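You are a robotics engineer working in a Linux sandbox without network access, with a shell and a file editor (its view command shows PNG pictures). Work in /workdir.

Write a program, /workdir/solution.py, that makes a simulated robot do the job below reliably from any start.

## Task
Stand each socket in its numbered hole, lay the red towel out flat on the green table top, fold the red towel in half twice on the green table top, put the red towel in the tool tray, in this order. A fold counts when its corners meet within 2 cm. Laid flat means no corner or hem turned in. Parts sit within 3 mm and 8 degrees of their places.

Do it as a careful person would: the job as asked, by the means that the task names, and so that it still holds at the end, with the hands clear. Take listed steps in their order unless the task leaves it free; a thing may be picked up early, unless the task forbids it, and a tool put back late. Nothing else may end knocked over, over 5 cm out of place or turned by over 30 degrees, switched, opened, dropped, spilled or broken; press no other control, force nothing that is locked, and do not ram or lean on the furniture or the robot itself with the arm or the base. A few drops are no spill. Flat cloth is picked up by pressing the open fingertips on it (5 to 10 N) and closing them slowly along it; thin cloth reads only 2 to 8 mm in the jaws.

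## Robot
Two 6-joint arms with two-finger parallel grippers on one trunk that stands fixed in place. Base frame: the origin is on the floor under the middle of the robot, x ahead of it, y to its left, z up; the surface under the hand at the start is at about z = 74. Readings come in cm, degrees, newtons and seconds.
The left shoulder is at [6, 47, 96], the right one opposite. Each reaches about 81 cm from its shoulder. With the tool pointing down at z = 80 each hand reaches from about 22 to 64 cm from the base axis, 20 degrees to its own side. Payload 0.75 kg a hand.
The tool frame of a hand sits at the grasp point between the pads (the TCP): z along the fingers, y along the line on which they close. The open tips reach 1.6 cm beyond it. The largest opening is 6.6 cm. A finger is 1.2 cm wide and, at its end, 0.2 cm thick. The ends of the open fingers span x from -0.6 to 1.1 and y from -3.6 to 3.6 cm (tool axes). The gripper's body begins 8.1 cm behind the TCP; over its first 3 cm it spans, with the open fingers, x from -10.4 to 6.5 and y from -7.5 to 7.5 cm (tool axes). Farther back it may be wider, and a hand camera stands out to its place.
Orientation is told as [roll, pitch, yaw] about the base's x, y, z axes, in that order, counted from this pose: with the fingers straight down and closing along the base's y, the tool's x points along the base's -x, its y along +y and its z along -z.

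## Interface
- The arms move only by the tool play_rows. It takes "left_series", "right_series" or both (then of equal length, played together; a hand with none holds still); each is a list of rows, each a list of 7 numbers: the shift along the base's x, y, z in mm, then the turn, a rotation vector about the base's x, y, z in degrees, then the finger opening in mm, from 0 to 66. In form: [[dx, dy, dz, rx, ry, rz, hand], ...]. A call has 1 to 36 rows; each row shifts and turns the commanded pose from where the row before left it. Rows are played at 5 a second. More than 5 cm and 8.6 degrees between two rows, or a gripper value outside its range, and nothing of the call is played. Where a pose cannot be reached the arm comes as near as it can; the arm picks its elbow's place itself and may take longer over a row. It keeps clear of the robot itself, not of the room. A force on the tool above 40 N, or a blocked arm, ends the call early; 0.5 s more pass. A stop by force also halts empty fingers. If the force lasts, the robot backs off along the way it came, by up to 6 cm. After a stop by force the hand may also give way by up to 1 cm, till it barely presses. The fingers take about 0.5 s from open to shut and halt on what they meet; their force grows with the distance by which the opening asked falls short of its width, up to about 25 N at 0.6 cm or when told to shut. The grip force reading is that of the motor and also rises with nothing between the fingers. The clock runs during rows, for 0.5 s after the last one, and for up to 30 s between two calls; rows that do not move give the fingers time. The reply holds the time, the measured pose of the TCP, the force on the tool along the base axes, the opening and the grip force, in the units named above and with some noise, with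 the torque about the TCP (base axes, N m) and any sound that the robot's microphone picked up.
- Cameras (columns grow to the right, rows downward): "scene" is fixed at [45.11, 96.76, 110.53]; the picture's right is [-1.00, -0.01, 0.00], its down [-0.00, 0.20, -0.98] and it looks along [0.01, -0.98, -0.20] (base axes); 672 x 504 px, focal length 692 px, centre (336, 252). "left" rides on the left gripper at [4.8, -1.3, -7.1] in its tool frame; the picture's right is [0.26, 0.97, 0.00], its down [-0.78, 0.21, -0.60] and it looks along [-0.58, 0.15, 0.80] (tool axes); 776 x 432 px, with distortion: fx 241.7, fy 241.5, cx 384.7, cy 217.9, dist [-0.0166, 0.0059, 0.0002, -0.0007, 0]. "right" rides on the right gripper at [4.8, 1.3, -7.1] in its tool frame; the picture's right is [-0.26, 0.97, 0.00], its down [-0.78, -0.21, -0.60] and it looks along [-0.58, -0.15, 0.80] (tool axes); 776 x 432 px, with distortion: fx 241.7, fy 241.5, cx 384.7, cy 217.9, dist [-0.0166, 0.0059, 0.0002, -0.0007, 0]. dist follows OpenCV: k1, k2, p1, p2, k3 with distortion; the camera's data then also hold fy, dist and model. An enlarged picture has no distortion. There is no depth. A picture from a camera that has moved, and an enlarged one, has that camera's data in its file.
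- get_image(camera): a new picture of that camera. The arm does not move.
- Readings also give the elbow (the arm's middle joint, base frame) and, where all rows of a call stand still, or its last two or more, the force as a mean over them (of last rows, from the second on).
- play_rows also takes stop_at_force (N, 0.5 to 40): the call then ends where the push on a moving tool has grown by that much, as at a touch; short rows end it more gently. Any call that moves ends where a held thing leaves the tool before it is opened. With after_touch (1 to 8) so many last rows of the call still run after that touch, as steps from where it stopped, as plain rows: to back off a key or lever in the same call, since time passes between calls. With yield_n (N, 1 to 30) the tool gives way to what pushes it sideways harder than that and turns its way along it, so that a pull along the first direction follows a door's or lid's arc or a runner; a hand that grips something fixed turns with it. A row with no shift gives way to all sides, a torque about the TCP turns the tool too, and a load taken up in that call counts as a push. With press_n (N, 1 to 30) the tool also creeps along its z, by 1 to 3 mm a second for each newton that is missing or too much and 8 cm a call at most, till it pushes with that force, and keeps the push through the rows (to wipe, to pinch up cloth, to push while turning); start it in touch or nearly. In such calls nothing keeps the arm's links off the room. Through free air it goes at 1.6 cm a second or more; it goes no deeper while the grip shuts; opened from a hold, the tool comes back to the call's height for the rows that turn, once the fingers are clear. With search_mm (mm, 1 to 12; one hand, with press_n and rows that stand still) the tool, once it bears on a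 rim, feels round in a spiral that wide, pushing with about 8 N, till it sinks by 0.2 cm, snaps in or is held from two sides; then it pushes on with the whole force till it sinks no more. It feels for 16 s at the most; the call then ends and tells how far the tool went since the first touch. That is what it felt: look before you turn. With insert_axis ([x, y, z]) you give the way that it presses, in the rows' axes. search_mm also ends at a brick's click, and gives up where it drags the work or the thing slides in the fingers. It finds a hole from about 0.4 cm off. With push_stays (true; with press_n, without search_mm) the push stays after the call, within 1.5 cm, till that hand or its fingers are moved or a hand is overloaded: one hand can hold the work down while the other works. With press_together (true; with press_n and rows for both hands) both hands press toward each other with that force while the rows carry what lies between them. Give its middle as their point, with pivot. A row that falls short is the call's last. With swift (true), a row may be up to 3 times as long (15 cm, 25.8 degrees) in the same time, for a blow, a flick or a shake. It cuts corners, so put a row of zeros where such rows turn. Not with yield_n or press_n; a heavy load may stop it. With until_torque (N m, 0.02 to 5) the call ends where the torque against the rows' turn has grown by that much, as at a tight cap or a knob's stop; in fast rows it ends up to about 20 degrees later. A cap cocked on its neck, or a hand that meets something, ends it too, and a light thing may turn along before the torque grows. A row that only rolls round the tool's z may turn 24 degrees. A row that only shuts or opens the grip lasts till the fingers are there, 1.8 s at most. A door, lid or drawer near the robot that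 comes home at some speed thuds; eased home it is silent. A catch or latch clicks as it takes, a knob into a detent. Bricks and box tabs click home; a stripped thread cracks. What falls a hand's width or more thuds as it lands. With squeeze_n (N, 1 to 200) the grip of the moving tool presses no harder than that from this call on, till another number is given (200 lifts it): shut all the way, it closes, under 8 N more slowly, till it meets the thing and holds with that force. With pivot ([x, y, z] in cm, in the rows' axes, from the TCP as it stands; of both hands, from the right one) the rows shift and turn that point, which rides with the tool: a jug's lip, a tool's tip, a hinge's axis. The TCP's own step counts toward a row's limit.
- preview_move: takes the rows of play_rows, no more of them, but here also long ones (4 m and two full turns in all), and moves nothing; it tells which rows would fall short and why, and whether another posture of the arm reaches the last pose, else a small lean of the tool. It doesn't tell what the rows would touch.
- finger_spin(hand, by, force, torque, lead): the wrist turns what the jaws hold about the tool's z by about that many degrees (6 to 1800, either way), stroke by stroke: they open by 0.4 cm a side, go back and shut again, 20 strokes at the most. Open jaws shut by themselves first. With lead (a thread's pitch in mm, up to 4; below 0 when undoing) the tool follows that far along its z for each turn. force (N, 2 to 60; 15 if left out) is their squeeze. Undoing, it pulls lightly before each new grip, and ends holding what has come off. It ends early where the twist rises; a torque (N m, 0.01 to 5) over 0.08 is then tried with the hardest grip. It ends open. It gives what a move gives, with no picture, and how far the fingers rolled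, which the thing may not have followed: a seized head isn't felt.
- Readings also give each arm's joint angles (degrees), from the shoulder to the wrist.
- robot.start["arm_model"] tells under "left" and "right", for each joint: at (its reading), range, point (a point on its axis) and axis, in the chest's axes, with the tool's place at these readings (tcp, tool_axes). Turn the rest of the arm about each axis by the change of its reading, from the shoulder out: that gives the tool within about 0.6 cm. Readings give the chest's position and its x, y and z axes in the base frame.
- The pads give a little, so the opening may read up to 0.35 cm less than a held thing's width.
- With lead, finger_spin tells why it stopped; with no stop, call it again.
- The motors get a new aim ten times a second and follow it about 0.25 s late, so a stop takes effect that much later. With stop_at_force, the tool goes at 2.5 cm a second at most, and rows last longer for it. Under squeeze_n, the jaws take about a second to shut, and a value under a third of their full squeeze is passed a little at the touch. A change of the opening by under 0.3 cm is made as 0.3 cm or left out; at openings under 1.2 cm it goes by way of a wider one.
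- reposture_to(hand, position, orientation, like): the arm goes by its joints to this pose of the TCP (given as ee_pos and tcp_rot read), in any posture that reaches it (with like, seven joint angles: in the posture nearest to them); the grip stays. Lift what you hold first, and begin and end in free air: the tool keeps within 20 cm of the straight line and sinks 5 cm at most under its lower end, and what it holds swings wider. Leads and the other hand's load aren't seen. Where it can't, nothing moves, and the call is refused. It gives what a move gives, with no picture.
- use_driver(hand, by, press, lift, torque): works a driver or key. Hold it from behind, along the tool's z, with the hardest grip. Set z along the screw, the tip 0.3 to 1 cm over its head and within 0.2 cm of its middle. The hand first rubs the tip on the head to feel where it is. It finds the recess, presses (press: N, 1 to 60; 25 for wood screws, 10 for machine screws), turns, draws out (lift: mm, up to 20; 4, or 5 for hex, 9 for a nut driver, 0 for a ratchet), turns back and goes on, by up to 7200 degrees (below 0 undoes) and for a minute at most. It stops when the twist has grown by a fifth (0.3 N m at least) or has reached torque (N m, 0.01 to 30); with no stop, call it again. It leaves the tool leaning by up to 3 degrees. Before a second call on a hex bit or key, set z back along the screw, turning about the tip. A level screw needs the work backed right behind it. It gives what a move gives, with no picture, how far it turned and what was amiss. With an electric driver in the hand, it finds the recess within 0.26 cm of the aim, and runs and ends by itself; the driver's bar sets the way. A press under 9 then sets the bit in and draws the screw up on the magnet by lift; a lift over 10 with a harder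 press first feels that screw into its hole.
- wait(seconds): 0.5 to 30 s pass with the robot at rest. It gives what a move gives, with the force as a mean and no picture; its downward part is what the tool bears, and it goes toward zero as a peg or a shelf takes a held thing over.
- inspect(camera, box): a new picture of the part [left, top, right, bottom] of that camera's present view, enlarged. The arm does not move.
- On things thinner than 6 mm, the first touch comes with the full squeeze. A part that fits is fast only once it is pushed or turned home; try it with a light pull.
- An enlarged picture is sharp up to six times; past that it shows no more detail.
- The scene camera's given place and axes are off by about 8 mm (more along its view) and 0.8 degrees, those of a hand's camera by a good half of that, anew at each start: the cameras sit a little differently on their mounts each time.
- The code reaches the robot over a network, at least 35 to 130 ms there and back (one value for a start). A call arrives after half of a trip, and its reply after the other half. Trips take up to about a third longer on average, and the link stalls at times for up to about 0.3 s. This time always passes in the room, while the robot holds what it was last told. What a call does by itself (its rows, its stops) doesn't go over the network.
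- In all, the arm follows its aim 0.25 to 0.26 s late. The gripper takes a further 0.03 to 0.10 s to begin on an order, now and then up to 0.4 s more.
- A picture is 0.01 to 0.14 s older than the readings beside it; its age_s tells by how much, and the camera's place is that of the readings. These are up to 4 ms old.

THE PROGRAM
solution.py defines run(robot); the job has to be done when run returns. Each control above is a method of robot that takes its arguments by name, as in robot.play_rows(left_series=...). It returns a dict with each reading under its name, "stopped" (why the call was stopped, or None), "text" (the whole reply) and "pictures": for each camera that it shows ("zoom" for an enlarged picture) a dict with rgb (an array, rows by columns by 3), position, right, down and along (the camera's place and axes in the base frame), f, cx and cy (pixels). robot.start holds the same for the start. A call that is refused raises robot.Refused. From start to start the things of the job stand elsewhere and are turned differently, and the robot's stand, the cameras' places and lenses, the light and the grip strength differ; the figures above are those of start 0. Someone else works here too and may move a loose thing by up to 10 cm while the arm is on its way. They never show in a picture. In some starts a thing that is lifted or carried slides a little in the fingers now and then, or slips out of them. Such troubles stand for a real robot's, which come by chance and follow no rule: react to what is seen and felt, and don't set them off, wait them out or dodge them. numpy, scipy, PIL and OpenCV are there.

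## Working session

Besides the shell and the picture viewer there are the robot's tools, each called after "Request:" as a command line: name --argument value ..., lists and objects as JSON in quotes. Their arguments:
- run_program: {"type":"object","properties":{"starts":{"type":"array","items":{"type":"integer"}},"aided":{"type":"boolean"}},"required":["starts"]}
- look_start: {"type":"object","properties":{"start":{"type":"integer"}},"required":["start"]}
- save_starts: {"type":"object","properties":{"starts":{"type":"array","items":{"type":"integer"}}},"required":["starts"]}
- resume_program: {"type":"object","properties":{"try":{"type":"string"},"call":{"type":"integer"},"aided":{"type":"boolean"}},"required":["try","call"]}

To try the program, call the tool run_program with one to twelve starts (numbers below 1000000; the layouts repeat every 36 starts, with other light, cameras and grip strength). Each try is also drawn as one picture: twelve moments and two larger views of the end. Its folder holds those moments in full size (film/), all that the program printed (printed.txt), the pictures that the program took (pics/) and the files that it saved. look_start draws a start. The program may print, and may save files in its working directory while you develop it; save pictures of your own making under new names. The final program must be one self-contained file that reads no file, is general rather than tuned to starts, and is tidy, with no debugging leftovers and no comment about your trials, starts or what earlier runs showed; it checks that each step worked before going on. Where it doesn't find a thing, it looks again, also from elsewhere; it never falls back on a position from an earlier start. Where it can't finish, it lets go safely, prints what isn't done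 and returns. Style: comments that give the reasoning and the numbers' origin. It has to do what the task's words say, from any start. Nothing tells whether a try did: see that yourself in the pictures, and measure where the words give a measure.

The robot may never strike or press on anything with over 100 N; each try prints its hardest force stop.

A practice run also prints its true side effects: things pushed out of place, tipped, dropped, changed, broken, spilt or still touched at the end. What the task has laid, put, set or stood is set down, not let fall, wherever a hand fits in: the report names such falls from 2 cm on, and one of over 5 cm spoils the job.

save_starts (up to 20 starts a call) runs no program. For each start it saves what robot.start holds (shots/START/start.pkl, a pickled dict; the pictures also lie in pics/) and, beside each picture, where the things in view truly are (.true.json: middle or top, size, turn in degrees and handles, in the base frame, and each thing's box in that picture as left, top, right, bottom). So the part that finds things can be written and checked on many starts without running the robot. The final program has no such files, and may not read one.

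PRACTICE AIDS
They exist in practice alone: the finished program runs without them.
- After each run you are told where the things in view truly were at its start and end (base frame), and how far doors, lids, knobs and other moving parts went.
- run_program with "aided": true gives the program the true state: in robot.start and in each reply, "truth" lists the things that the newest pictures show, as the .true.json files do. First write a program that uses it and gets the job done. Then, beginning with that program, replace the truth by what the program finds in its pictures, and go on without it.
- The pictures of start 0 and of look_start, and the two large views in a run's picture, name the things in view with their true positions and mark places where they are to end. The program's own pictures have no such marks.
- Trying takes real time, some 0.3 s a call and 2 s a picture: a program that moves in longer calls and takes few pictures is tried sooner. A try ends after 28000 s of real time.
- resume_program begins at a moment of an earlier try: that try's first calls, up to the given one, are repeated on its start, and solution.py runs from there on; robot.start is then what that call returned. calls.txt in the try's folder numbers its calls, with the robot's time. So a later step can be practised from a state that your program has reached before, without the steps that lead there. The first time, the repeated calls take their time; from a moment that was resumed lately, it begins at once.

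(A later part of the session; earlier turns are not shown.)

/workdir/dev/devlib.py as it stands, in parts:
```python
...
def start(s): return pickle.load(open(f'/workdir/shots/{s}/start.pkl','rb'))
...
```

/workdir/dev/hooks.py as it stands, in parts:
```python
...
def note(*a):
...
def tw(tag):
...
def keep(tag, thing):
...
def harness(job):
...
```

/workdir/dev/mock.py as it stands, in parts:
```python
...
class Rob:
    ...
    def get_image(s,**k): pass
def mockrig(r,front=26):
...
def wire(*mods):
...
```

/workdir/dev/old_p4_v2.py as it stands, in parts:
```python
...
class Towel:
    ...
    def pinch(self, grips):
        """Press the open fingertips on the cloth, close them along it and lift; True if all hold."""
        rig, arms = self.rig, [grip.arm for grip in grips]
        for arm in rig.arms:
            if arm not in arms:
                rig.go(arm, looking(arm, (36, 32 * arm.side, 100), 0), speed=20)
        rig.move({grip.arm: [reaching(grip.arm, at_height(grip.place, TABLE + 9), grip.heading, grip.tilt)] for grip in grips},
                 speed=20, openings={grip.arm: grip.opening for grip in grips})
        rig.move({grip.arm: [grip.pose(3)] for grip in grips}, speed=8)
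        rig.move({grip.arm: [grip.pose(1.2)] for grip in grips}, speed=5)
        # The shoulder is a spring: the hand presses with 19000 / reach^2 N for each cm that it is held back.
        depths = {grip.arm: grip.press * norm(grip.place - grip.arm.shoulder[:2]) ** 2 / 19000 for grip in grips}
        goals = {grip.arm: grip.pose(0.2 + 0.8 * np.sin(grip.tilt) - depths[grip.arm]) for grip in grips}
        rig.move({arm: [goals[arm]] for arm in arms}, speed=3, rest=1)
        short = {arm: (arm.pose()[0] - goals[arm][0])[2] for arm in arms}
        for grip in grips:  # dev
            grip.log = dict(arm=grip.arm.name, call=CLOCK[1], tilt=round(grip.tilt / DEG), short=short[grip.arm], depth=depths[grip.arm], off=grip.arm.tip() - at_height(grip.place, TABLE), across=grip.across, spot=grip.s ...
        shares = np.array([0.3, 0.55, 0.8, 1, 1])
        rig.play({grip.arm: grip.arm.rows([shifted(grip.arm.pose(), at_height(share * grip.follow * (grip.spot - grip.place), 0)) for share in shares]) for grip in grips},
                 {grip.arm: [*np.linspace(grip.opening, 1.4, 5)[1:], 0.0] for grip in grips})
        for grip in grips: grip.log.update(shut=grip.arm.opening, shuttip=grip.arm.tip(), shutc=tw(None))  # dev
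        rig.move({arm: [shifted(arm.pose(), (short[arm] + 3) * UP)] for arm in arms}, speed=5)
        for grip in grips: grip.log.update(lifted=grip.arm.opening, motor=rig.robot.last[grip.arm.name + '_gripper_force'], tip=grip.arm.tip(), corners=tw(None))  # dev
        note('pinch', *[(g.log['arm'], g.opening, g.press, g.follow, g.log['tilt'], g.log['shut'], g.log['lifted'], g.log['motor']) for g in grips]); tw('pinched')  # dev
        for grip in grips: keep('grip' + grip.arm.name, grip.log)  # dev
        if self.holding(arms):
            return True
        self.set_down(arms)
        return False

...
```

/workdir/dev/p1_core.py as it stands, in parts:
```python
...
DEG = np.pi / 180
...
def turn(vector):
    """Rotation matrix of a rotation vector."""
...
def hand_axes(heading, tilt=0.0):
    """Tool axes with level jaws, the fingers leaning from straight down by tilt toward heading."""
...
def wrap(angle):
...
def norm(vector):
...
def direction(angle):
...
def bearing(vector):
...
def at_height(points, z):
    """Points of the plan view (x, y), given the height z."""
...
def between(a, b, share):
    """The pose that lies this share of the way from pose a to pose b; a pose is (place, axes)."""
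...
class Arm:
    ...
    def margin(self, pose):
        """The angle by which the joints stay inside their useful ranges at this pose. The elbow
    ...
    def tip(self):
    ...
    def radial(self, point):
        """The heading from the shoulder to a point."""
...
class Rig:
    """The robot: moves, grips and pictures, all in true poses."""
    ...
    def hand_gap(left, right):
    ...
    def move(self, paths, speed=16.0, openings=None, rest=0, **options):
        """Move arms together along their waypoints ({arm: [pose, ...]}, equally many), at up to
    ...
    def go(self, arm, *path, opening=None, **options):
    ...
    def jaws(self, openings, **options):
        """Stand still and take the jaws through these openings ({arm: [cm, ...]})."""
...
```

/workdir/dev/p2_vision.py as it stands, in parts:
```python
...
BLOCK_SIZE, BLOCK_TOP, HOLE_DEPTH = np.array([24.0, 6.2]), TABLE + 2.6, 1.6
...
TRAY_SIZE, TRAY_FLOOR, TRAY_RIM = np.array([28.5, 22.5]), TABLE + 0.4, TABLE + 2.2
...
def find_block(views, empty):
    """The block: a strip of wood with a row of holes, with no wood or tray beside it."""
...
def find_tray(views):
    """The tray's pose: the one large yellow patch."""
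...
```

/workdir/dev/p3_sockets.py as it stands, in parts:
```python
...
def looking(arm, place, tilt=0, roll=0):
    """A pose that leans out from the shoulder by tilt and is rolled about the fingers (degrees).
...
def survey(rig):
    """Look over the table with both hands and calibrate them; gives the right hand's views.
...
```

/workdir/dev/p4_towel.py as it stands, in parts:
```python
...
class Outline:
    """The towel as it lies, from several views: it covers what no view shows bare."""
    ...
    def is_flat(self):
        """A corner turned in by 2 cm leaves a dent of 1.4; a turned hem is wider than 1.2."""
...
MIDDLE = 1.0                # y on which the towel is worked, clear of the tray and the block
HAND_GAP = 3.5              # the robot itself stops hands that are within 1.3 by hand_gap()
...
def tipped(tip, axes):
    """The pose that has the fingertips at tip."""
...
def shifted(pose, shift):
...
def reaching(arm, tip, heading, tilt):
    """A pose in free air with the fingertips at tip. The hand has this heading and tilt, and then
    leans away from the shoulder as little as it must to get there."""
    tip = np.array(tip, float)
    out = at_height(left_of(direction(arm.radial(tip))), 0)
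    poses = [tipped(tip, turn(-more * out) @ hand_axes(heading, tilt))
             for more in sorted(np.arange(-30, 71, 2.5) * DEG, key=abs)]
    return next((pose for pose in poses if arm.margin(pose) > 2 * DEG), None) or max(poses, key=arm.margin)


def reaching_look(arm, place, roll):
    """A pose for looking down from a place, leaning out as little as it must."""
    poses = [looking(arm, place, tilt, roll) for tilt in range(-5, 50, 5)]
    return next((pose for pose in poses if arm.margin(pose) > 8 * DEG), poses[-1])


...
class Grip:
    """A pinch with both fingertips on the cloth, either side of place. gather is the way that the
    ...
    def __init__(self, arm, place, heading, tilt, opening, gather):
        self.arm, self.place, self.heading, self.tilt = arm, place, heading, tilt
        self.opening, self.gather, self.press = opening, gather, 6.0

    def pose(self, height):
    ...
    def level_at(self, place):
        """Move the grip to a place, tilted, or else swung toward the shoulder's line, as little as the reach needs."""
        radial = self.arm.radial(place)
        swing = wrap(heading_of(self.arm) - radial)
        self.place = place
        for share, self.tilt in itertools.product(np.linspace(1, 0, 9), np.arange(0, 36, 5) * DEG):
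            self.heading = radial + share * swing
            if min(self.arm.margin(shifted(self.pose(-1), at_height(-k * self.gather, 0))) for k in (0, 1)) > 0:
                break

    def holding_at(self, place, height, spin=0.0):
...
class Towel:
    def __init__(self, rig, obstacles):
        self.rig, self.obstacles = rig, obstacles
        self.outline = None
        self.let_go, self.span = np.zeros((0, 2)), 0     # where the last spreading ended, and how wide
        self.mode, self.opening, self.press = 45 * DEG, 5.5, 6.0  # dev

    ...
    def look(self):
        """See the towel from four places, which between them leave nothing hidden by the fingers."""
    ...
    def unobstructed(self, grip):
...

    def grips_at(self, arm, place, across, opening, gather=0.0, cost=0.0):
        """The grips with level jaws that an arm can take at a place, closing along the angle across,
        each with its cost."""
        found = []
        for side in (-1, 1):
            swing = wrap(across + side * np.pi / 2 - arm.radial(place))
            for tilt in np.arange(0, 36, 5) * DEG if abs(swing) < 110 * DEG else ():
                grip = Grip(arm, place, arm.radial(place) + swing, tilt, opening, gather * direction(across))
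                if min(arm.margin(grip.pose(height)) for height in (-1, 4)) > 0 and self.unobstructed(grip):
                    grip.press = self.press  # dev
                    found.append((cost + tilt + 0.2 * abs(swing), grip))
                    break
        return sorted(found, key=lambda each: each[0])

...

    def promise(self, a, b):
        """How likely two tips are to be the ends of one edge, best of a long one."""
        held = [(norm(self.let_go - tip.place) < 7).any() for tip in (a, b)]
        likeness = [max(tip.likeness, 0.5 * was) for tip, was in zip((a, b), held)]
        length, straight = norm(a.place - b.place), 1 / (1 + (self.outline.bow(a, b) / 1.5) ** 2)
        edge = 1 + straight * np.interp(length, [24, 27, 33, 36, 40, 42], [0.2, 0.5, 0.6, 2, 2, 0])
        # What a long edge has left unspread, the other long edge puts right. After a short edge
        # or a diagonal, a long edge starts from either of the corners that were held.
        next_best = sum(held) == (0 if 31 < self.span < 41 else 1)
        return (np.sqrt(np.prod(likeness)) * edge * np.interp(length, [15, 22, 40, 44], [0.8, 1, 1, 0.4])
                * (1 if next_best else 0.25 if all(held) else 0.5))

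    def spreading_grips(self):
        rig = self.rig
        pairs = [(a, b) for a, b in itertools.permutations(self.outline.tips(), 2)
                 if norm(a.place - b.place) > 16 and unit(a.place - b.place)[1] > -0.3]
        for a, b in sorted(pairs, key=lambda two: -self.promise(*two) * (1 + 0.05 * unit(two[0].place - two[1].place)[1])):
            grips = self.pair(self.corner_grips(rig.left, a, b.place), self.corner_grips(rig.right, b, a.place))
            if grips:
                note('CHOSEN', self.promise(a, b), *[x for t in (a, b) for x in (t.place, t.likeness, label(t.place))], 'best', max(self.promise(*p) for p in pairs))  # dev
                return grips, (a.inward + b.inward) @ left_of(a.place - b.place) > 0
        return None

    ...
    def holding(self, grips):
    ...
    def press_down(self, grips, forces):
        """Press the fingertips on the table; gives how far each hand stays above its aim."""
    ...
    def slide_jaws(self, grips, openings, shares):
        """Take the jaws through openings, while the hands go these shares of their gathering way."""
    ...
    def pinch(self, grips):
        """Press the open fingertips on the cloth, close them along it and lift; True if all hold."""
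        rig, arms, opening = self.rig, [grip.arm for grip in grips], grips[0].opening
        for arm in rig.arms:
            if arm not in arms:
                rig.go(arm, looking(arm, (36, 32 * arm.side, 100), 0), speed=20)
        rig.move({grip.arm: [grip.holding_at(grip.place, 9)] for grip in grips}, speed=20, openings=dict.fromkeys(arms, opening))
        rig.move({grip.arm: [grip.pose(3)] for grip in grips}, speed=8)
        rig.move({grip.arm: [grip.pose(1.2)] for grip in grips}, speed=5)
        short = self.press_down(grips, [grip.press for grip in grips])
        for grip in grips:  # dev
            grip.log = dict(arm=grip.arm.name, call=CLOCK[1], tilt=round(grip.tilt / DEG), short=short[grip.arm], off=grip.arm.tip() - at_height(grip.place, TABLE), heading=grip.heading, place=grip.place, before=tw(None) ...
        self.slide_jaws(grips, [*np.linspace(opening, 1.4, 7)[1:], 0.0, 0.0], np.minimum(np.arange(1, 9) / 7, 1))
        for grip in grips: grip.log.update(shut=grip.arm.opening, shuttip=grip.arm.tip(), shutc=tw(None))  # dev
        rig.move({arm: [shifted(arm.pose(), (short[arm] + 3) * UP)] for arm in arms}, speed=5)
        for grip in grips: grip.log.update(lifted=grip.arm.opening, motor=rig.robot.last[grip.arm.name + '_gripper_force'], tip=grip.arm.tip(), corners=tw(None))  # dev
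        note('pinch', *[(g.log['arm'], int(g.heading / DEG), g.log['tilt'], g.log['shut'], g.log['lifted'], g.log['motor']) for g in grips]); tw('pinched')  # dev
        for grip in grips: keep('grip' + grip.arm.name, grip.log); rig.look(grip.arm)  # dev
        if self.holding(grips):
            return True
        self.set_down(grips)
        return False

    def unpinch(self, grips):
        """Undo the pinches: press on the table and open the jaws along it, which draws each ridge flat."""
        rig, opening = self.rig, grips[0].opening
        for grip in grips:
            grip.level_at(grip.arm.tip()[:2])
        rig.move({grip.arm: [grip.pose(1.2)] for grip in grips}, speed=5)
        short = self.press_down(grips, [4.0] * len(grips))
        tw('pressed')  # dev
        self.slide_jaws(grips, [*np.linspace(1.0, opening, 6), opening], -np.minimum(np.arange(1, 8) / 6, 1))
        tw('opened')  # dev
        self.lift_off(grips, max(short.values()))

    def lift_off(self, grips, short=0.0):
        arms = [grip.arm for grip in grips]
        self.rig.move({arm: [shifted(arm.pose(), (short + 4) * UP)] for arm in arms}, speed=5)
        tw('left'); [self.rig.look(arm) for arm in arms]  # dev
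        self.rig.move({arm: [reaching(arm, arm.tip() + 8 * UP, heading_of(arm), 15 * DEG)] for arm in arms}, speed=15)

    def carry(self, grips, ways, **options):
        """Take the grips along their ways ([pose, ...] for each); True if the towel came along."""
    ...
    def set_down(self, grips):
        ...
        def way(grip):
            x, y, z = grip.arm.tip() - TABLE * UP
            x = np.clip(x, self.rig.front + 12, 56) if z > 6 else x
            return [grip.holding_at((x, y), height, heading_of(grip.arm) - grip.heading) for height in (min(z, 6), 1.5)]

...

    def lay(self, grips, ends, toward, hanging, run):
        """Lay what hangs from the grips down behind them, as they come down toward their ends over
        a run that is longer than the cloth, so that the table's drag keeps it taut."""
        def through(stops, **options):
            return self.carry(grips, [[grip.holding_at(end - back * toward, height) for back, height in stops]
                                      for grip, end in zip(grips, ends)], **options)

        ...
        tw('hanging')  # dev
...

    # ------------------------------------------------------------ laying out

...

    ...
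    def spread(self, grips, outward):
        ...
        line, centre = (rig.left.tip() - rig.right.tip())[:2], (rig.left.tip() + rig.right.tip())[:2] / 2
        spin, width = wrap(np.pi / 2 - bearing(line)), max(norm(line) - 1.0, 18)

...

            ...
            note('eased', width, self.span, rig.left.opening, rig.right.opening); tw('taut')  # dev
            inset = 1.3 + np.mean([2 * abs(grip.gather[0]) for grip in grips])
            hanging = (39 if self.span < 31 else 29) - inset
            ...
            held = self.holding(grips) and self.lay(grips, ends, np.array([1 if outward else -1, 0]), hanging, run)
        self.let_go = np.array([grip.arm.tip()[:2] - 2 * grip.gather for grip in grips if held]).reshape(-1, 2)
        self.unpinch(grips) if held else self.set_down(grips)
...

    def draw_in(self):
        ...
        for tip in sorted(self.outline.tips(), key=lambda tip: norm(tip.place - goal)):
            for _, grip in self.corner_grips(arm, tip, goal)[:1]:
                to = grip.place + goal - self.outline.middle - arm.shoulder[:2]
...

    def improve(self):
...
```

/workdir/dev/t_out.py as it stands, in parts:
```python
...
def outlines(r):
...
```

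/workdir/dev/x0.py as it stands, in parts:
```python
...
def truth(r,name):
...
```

```bash
cd /workdir/dev; cp p4_towel.py old_p4_v3.py
python3 - <<'E'
s=open('p4_towel.py').read()
def rep(a,b,new):
    global s
    i=s.index(a); j=s.index(b,i); s=s[:i]+new+s[j:]
rep("    poses = [tipped(tip, turn(-more","\n\ndef reaching_look",'''    poses = []
    for more in sorted(np.arange(-30, 71, 2.5) * DEG, key=abs):
        poses.append(tipped(tip, turn(-more * out) @ hand_axes(heading, tilt)))
        if arm.margin(poses[-1]) > 2 * DEG:
            return poses[-1]
    return max(poses, key=arm.margin)
''')
s=s.replace("itertools.product(np.linspace(1, 0, 9), np.arange(0, 36, 5) * DEG)","itertools.product(np.linspace(1, 0, 9), np.arange(self.least_tilt, 36 * DEG, 5 * DEG))")
s=s.replace("for k in (0, 1)) > 0:\n                break","for k in (0, 2)) > 0:\n                break")
s=s.replace("self.opening, self.gather, self.press = opening, gather, 6.0","self.opening, self.gather, self.press, self.least_tilt = opening, gather, 7.0, 0")
s=s.replace("self.mode, self.opening, self.press = 45 * DEG, 5.5, 6.0  # dev","self.opening, self.press, self.back = 6.2, 7.0, 0.6  # dev")
rep("    def grips_at(","    def promise(",'''    def grips_at(self, arm, place, across, opening, gather=0.0, cost=0.0, least_tilt=0.0):
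        """The grips with level jaws that an arm can take at a place, closing along the angle across;
        the best come first."""
        found = []
        for side in (-1, 1):
            swing = wrap(across + side * np.pi / 2 - arm.radial(place))
            for tilt in np.arange(least_tilt, 36 * DEG, 5 * DEG) if abs(swing) < 120 * DEG else ():
                grip = Grip(arm, place, arm.radial(place) + swing, tilt, opening, gather * direction(across))
                if min(arm.margin(grip.pose(height)) for height in (-1, 4)) > 0 and self.unobstructed(grip):
                    grip.press = self.press  # dev
                    grip.cost, grip.least_tilt = cost + 0.5 * tilt + 0.2 * abs(swing), least_tilt
                    found.append(grip)
                    break
        return sorted(found, key=lambda grip: grip.cost)

    def corner_grips(self, arm, tip, least_tilt=0.0):
        """Grips with the outer finger just inside a corner, best closing along its diagonal."""
        found = []
        for off in np.arange(-45, 46, 15) * DEG:
            across = bearing(tip.inward) + off
            place = tip.place + 1.7 * tip.inward + self.opening / 2 * direction(across)
            found += self.grips_at(arm, place, across, self.opening, self.opening / 2, 2 * abs(off), least_tilt)
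        return sorted(found, key=lambda grip: grip.cost)

    def pair(self, choices):
        """The best two grips that the hands can take together, keeping apart on their way, and hold
        side by side. choices(arm, least_tilt) gives a hand's grips; tilting takes the hands' backs apart."""
        pairs = [two for tilt in (0, 20 * DEG, 30 * DEG) for two in itertools.product(*[choices(arm, tilt) for arm in self.rig.arms])]
        for a, b in sorted(pairs, key=lambda two: two[0].cost + two[1].cost):
            spin = wrap(np.pi / 2 - bearing(a.place - b.place))
            width = norm(a.place + 1.6 * a.gather - b.place - 1.6 * b.gather) - 1
            if not all(-150 * DEG < grip.arm.side * (grip.heading + spin) < 70 * DEG for grip in (a, b)):
                continue
            poses = [[between(grip.arm.pose(), grip.pose(4), share) for grip in (a, b)] for share in (0.5, 0.75, 1)]
            poses.append([shifted(grip.pose(0), at_height(grip.gather, 0)) for grip in (a, b)])
            poses.append([grip.holding_at((45, grip.arm.side * max(width, 15) / 2), 20, spin) for grip in (a, b)])
            if all(self.rig.hand_gap(*two) > HAND_GAP for two in poses):
                return [a, b]
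        return None

''')
s=s.replace("grips = self.pair(self.corner_grips(rig.left, a, b.place), self.corner_grips(rig.right, b, a.place))","grips = self.pair(lambda arm, tilt: self.corner_grips(arm, a if arm is rig.left else b, tilt))")
s=s.replace("norm(a.place - b.place) > 16 and","norm(a.place - b.place) > 20 and")
s=s.replace("for _, grip in self.corner_grips(arm, tip, goal)[:1]:","for grip in self.corner_grips(arm, tip)[:1]:")
s=s.replace("grip.level_at(grip.arm.tip()[:2])","grip.level_at(grip.arm.tip()[:2] + self.back * grip.gather)")
s=s.replace("rig.move({grip.arm: [grip.pose(1.2)] for grip in grips}, speed=5)\n        short = self.press_down(grips, [4.0]","rig.move({grip.arm: [grip.pose(0.8)] for grip in grips}, speed=5)\n        short = self.press_down(grips, [4.0]")
s=s.replace("-np.minimum(np.arange(1, 8) / 6, 1))","-(1.3 + self.back) * np.minimum(np.arange(1, 8) / 6, 1))")
s=s.replace("for height in (min(z, 6), 1.5)]","for height in (min(z, 6), 2.5)]")
rep("    def lay(","    # ------------------------------------------------------------ laying out",'''    def lay(self, grips, ends, toward, stops):
        """Take the grips through stops, each a way short of their ends and a height."""
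        def through(stops, **options):
            return self.carry(grips, [[grip.holding_at(end - short * toward, height) for short, height in stops]
                                      for grip, end in zip(grips, ends)], **options)

        held = through(stops[:1], speed=12, rest=3)
        tw('hanging')  # dev
        held = held and through(stops[1:-1], speed=9) and through(stops[-1:], speed=4)
        tw('down')  # dev
        return held

    def drag_over_edge(self, grips, ends, hanging, height):
        """Let the cloth hang down past the table's near edge and drag it up over that edge: its hem
        never has to land on end, and what still hangs keeps the rest taut."""
        run = np.mean(ends, 0)[0] - self.rig.front + 3.5
        return self.lay(grips, ends, np.array([1, 0]),
                        [(run, hanging + 2.5), (run, hanging - 5), (run - 5, hanging - 6), (2, height + 1.2), (0, height)])

    def touch_down(self, grips, ends, toward, hanging, run, height):
        """Land the hem at a flat angle, so that it trails, and lay the rest behind the hands. Where the
        run is shorter than the cloth, a step back half way takes up the rest in a soft pleat."""
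        pleat = max(hanging + 4 - run, 0) / 2
        half = (run - 7 - pleat) / 2
        return self.lay(grips, ends, toward,
                        [(run, hanging + 2), (run - 7, hanging - 2.5), (half, (hanging + pleat) / 2),
                         (half + pleat, (hanging - pleat) / 2), (2, height + 1.2), (0, height)])

''')
s=s.replace("max(norm(line) - 1.0, 18)","max(norm(line) - 1.0, 15)")
rep("            inset = 1.3","        self.let_go = np.array([grip.arm.tip()",'''            inset = 1.2 + np.mean([2 * abs(grip.gather[0]) for grip in grips])
            hanging = (39 if self.span < 31 else 29) - inset + 0.5
            end = min(rig.front + 3 + hanging, 59) if outward else rig.front + 4 + inset
            ends = [np.array([end, MIDDLE + grip.arm.side * width / 2]) for grip in grips]
            if not self.holding(grips):
                held = False
            elif outward and self.span > 31:
                held = self.drag_over_edge(grips, ends, hanging, 2.5)
            else:
                held = self.touch_down(grips, ends, np.array([1 if outward else -1, 0]), hanging,
                                       end - rig.front if outward else 70 - end, 2.5)
''')
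s=s.replace("; [self.rig.look(arm) for arm in arms]  # dev","  # dev").replace("grip.log); rig.look(grip.arm)  # dev","grip.log)  # dev")
open('p4_towel.py','w').write(s)
E
cat > e13.py <<'E'
from p4_towel import *  # dev
from hooks import *  # dev

def meet(tag):
    c = tw(None)[:, :2]
    note('MEET', tag, 'a', c[0] - c[1], c[3] - c[2], 'b', c[0] - c[3], c[1] - c[2], 'max', norm(c[:, None] - c).max(), 'z', tw(None)[:, 2])

def drop(t, grips):
    t.rig.jaws({g.arm: [2.0, 4.0] for g in grips}); tw('opened')
    t.lift_off(grips)

def first(t, rng):
    rig, o = t.rig, t.outline
    w, edge = rng.choice([5.2, 6.4]), rng.random() < 0.6
    t.press = 7.0
    grips = t.pair(lambda arm, tilt: t.grips_at(arm, o.corners[int(arm is rig.right)].mean(0) - arm.side * 1.8 * o.leftward, bearing(o.outward), w, least_tilt=tilt))
    note('FOLD1 w', w, 'edge', edge)
    if not t.pinch(grips): return
    L = o.depths.mean() / 2 - w / 2; spin = -bearing(o.outward)
    places = [g.arm.tip()[:2] for g in grips]; width = norm(places[0] - places[1])
    t.carry(grips, [[g.holding_at(p, L + 3)] for g, p in zip(grips, places)], speed=8, rest=1); tw('up')
    for g in grips: g.heading += spin
    ends = [np.array([rig.front + 5 + L if edge else rig.front + 9 + L, -1 + g.arm.side * width / 2]) for g in grips]
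    t.drag_over_edge(grips, ends, L, 2.2) if edge else t.touch_down(grips, ends, np.array([1, 0]), L, L + 9, 2.2)
    drop(t, grips)

def second(t, rng):
    rig, o = t.rig, t.outline
    w, edge = 6.4, rng.random() < 0.6
    t.press = 11.0
    g = t.grips_at(rig.right, o.corners.mean((0, 1)), bearing(o.leftward), w)[0]
    note('FOLD2 edge', edge)
    if not t.pinch([g]): return
    L = o.widths.mean() / 2 - w / 2; p = g.arm.tip()[:2]; g.tilt = 0
    t.carry([g], [[g.holding_at(p, L + 4)]], speed=8, rest=2); tw('up'); note(g.arm.opening); rig.robot.get_image(camera='scene')
    g.heading = np.pi / 2
    end = np.array([rig.front + (5 if edge else 9) + L, -10])
    t.drag_over_edge([g], [end], L, 1.5) if edge else t.touch_down([g], [end], np.array([1, 0]), L, L + 9, 1.5)
    p = g.arm.tip()[:2]
    drop(t, [g])
    return p

def stow(t, rng, robot, p):
    rig, o, arm = t.rig, t.outline, t.rig.right
    w, u = 6.0, np.array([1.0, 0]); f = rng.choice([3.0, 6.0])
    t.press = f
    g = t.grips_at(arm, p + (w / 2 - 0.3) * u, np.pi, w, w / 2)[0]
    note('STOW f', f, 'ridge', p, 'far edge', o.corners[:, 1].mean(0))
    rig.go(rig.left, looking(rig.left, (36, 32, 100), 0), speed=20)
    rig.go(arm, g.holding_at(g.place - 2 * u, 9), opening=w, speed=20); rig.look(arm)
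    rig.go(arm, shifted(g.pose(1.6), at_height(-2 * u, 0)), speed=6)
    rig.go(arm, g.pose(1.3), speed=4)
    short = t.press_down([g], [f])
    t.slide_jaws([g], [*np.linspace(w, 1.4, 7)[1:], 0.0, 0.0], np.minimum(np.arange(1, 9) / 7, 1))
    L = 16.5; q = arm.tip()[:2]
    t.carry([g], [[g.holding_at(q, 4), g.holding_at(q - 3 * u, 10), g.holding_at(q - 8 * u, L + 6)]], speed=8, rest=2); tw('up'); note('stow opening', arm.opening)
    robot.get_image(camera='scene')
    if not t.holding([g]): return t.lift_off([g])
    g.heading = 0.0
    t.touch_down([g], [np.array([44.0, -20.0])], np.array([0, -1]), L, L + 7, 1.5)
    drop(t, [g])

def job(robot):
    keep('start', robot.start)
    rng = np.random.default_rng(int(robot.start['pictures']['scene']['rgb'].sum()))
    rig = Rig(robot)
    views = survey(rig)
    t = Towel(rig, [(find_tray(views[:3]), TRAY_SIZE, 78.5), (find_block(views[2:5], range(5)), BLOCK_SIZE, 79)])
    t.opening = rng.choice([5.5, 6.3])
    note('MODE', t.opening)
    t.look()
    while CLOCK[0] < 380:
        o = t.outline; t.press = 7.0
        if not o.is_flat(): t.improve(); continue
        note('FLAT'); t.let_go = np.zeros((0, 2))
        first(t, rng); t.look(); meet('fold1'); o = t.outline; p = None
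        for _ in range(2):
            if o.depths.max() < 19 and o.widths.min() > 35:
                p = second(t, rng); t.look(); meet('fold2'); o = t.outline
        if p is not None:
            stow(t, rng, robot, p); t.look(); meet('stow')

run = harness(job)
E
cat > x5.py <<'E'
from mock import *
import e13 as E, time
wire(p4_towel,E)
rng=np.random.default_rng(0)
for name,cs,front in (('017_start11',(24,49,77,106,136),26),('017_start0',(24,49,176,232,265),31),('017_start8',(49,108,165),26)):
    r=Run(name); rig=mockrig(r,front)
    t=Towel(rig,[(np.array([40,-47,1.57]),TRAY_SIZE,78.5)])
    O={c:Outline(v) for c,v in outlines(r)}
    def home(): rig.move({arm: [reaching_look(arm, (38, arm.side * 15, 105), arm.side * -30)] for arm in rig.arms})
    home(); t.look=home; t.stretch=lambda g: 17.0 if c==49 else 27.0
    for c in cs:
        hooks.TRUTH.update(r.truth[c]); t.outline=O[c]; t0=time.time(); print('--',name,c); t.let_go=np.zeros((0,2)); t.improve(); print('cpu %.1f'%(time.time()-t0))
    if front==26 and 160 in O:
      for _ in range(2):
        t.outline=O[106]; E.first(t,rng); home(); t.outline=O[160]; p=E.second(t,rng); home(); t.outline=O[184]; E.stow(t,rng,rig.robot,p); home()
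E
python3 x5.py 2>&1 | cut -c1-130 | grep -v eased
```

```text
-- 017_start11 24
pinch ('right', -12, 0, 0.25, 0.25, 0)
cpu 0.1
-- 017_start11 49
CHOSEN 0.49 [59.3  9.1] 0.81 3 [ 43.4 -12.9] 0.98 2 best 0.49
pinch ('left', -61, 30, 0.25, 0.25, 0) ('right', -7, 30, 0.25, 0.25, 0)
spread True 35 -26 27
cpu 0.1
-- 017_start11 77
CHOSEN 1.48 [66.7 16. ] 0.98 3 [28.1 13.2] 0.99 0 best 1.48
pinch ('left', -41, 25, 0.25, 0.25, 0) ('right', 49, 15, 0.25, 0.25, 0)
spread False 85 43 134
cpu 0.1
-- 017_start11 106
CHOSEN 2.30 [55.2 19.3] 0.64 2 [ 55.2 -19.2] 0.98 1 best 2.30
pinch ('left', -45, 0, 0.25, 0.25, 0) ('right', 43, 0, 0.25, 0.25, 0)
spread True 0 -46 42
cpu 0.1
-- 017_start11 136
CHOSEN 2.28 [31.3 20.8] 0.87 3 [ 28.4 -17.7] 0.72 0 best 2.28
pinch ('left', -135, 0, 0.25, 0.25, 0) ('right', 130, 0, 0.25, 0.25, 0)
spread False 5 -130 135
cpu 0.1
FOLD1 w 6.40 edge True
pinch ('left', -89, 0, 0.25, 0.25, 0) ('right', 90, 0, 0.25, 0.25, 0)
FOLD2 edge True
pinch ('right', 4, 5, 0.25, 0.25, 0)
0.25
STOW f 6.00 ridge [ 47.5 -10. ] far edge [47.8 -9.7]
stow opening 0.25
FOLD1 w 5.20 edge False
pinch ('left', -89, 0, 0.25, 0.25, 0) ('right', 90, 0, 0.25, 0.25, 0)
FOLD2 edge False
pinch ('right', 4, 5, 0.25, 0.25, 0)
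0.25
STOW f 3.00 ridge [ 51.5 -10. ] far edge [47.8 -9.7]
stow opening 0.25
-- 017_start0 24
pinch ('right', -5, 0, 0.25, 0.25, 0)
   margin right -4.5300750523699405 [38.1  7.4 90.1]
   margin right -3.661814280556552 [38.1  7.4 92.6]
cpu 0.1
-- 017_start0 49
CHOSEN 0.52 [58.8  6.9] 0.91 3 [ 47.  -16.9] 0.82 2 best 0.52
pinch ('left', -61, 30, 0.25, 0.25, 0) ('right', 0, 30, 0.25, 0.25, 0)
spread True 21 -39 21
cpu 0.1
-- 017_start0 176
CHOSEN 0.62 [65.5 15. ] 0.79 3 [ 63.7 -14.1] 0.87 2 best 1.20
pinch ('left', -46, 25, 0.25, 0.25, 0) ('right', 39, 20, 0.25, 0.25, 0)
spread True 3 -43 42
cpu 0.3
-- 017_start0 232
CHOSEN 1.49 [ 33.2 -12. ] 0.96 1 [ 63.7 -14.3] 0.97 2 best 1.49
pinch ('left', -26, 20, 0.25, 0.25, 0) ('right', 38, 20, 0.25, 0.25, 0)
spread False -82 -108 -43
cpu 0.1
-- 017_start0 265
CHOSEN 2.97 [33.6 20. ] 0.99 1 [ 36.8 -19. ] 0.99 2 best 2.97
pinch ('left', -128, 0, 0.25, 0.25, 0) ('right', -39, 0, 0.25, 0.25, 0)
spread False -4 -132 -44
cpu 0.1
-- 017_start8 49
CHOSEN 0.61 [39.2  8. ] 0.95 3 [62.4 -8.4] 0.98 2 best 0.61
pinch ('left', 21, 0, 0.25, 0.25, 0) ('right', 87, 35, 0.25, 0.25, 0)
spread True -54 -32 33
cpu 0.1
-- 017_start8 108
CHOSEN 1.34 [49.4 22.9] 0.89 3 [ 31.4 -10.4] 0.95 0 best 1.34
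pinch ('left', 11, 0, 0.25, 0.25, 0) ('right', 101, 0, 0.25, 0.25, 0)
spread False 26 37 127
cpu 0.1
-- 017_start8 165
CHOSEN 2.31 [28.4 20.7] 0.82 3 [ 28.  -18.2] 0.80 0 best 2.31
pinch ('left', -133, 0, 0.25, 0.25, 0) ('right', 136, 0, 0.25, 0.25, 0)
spread False 1 -131 137
cpu 0.1
```

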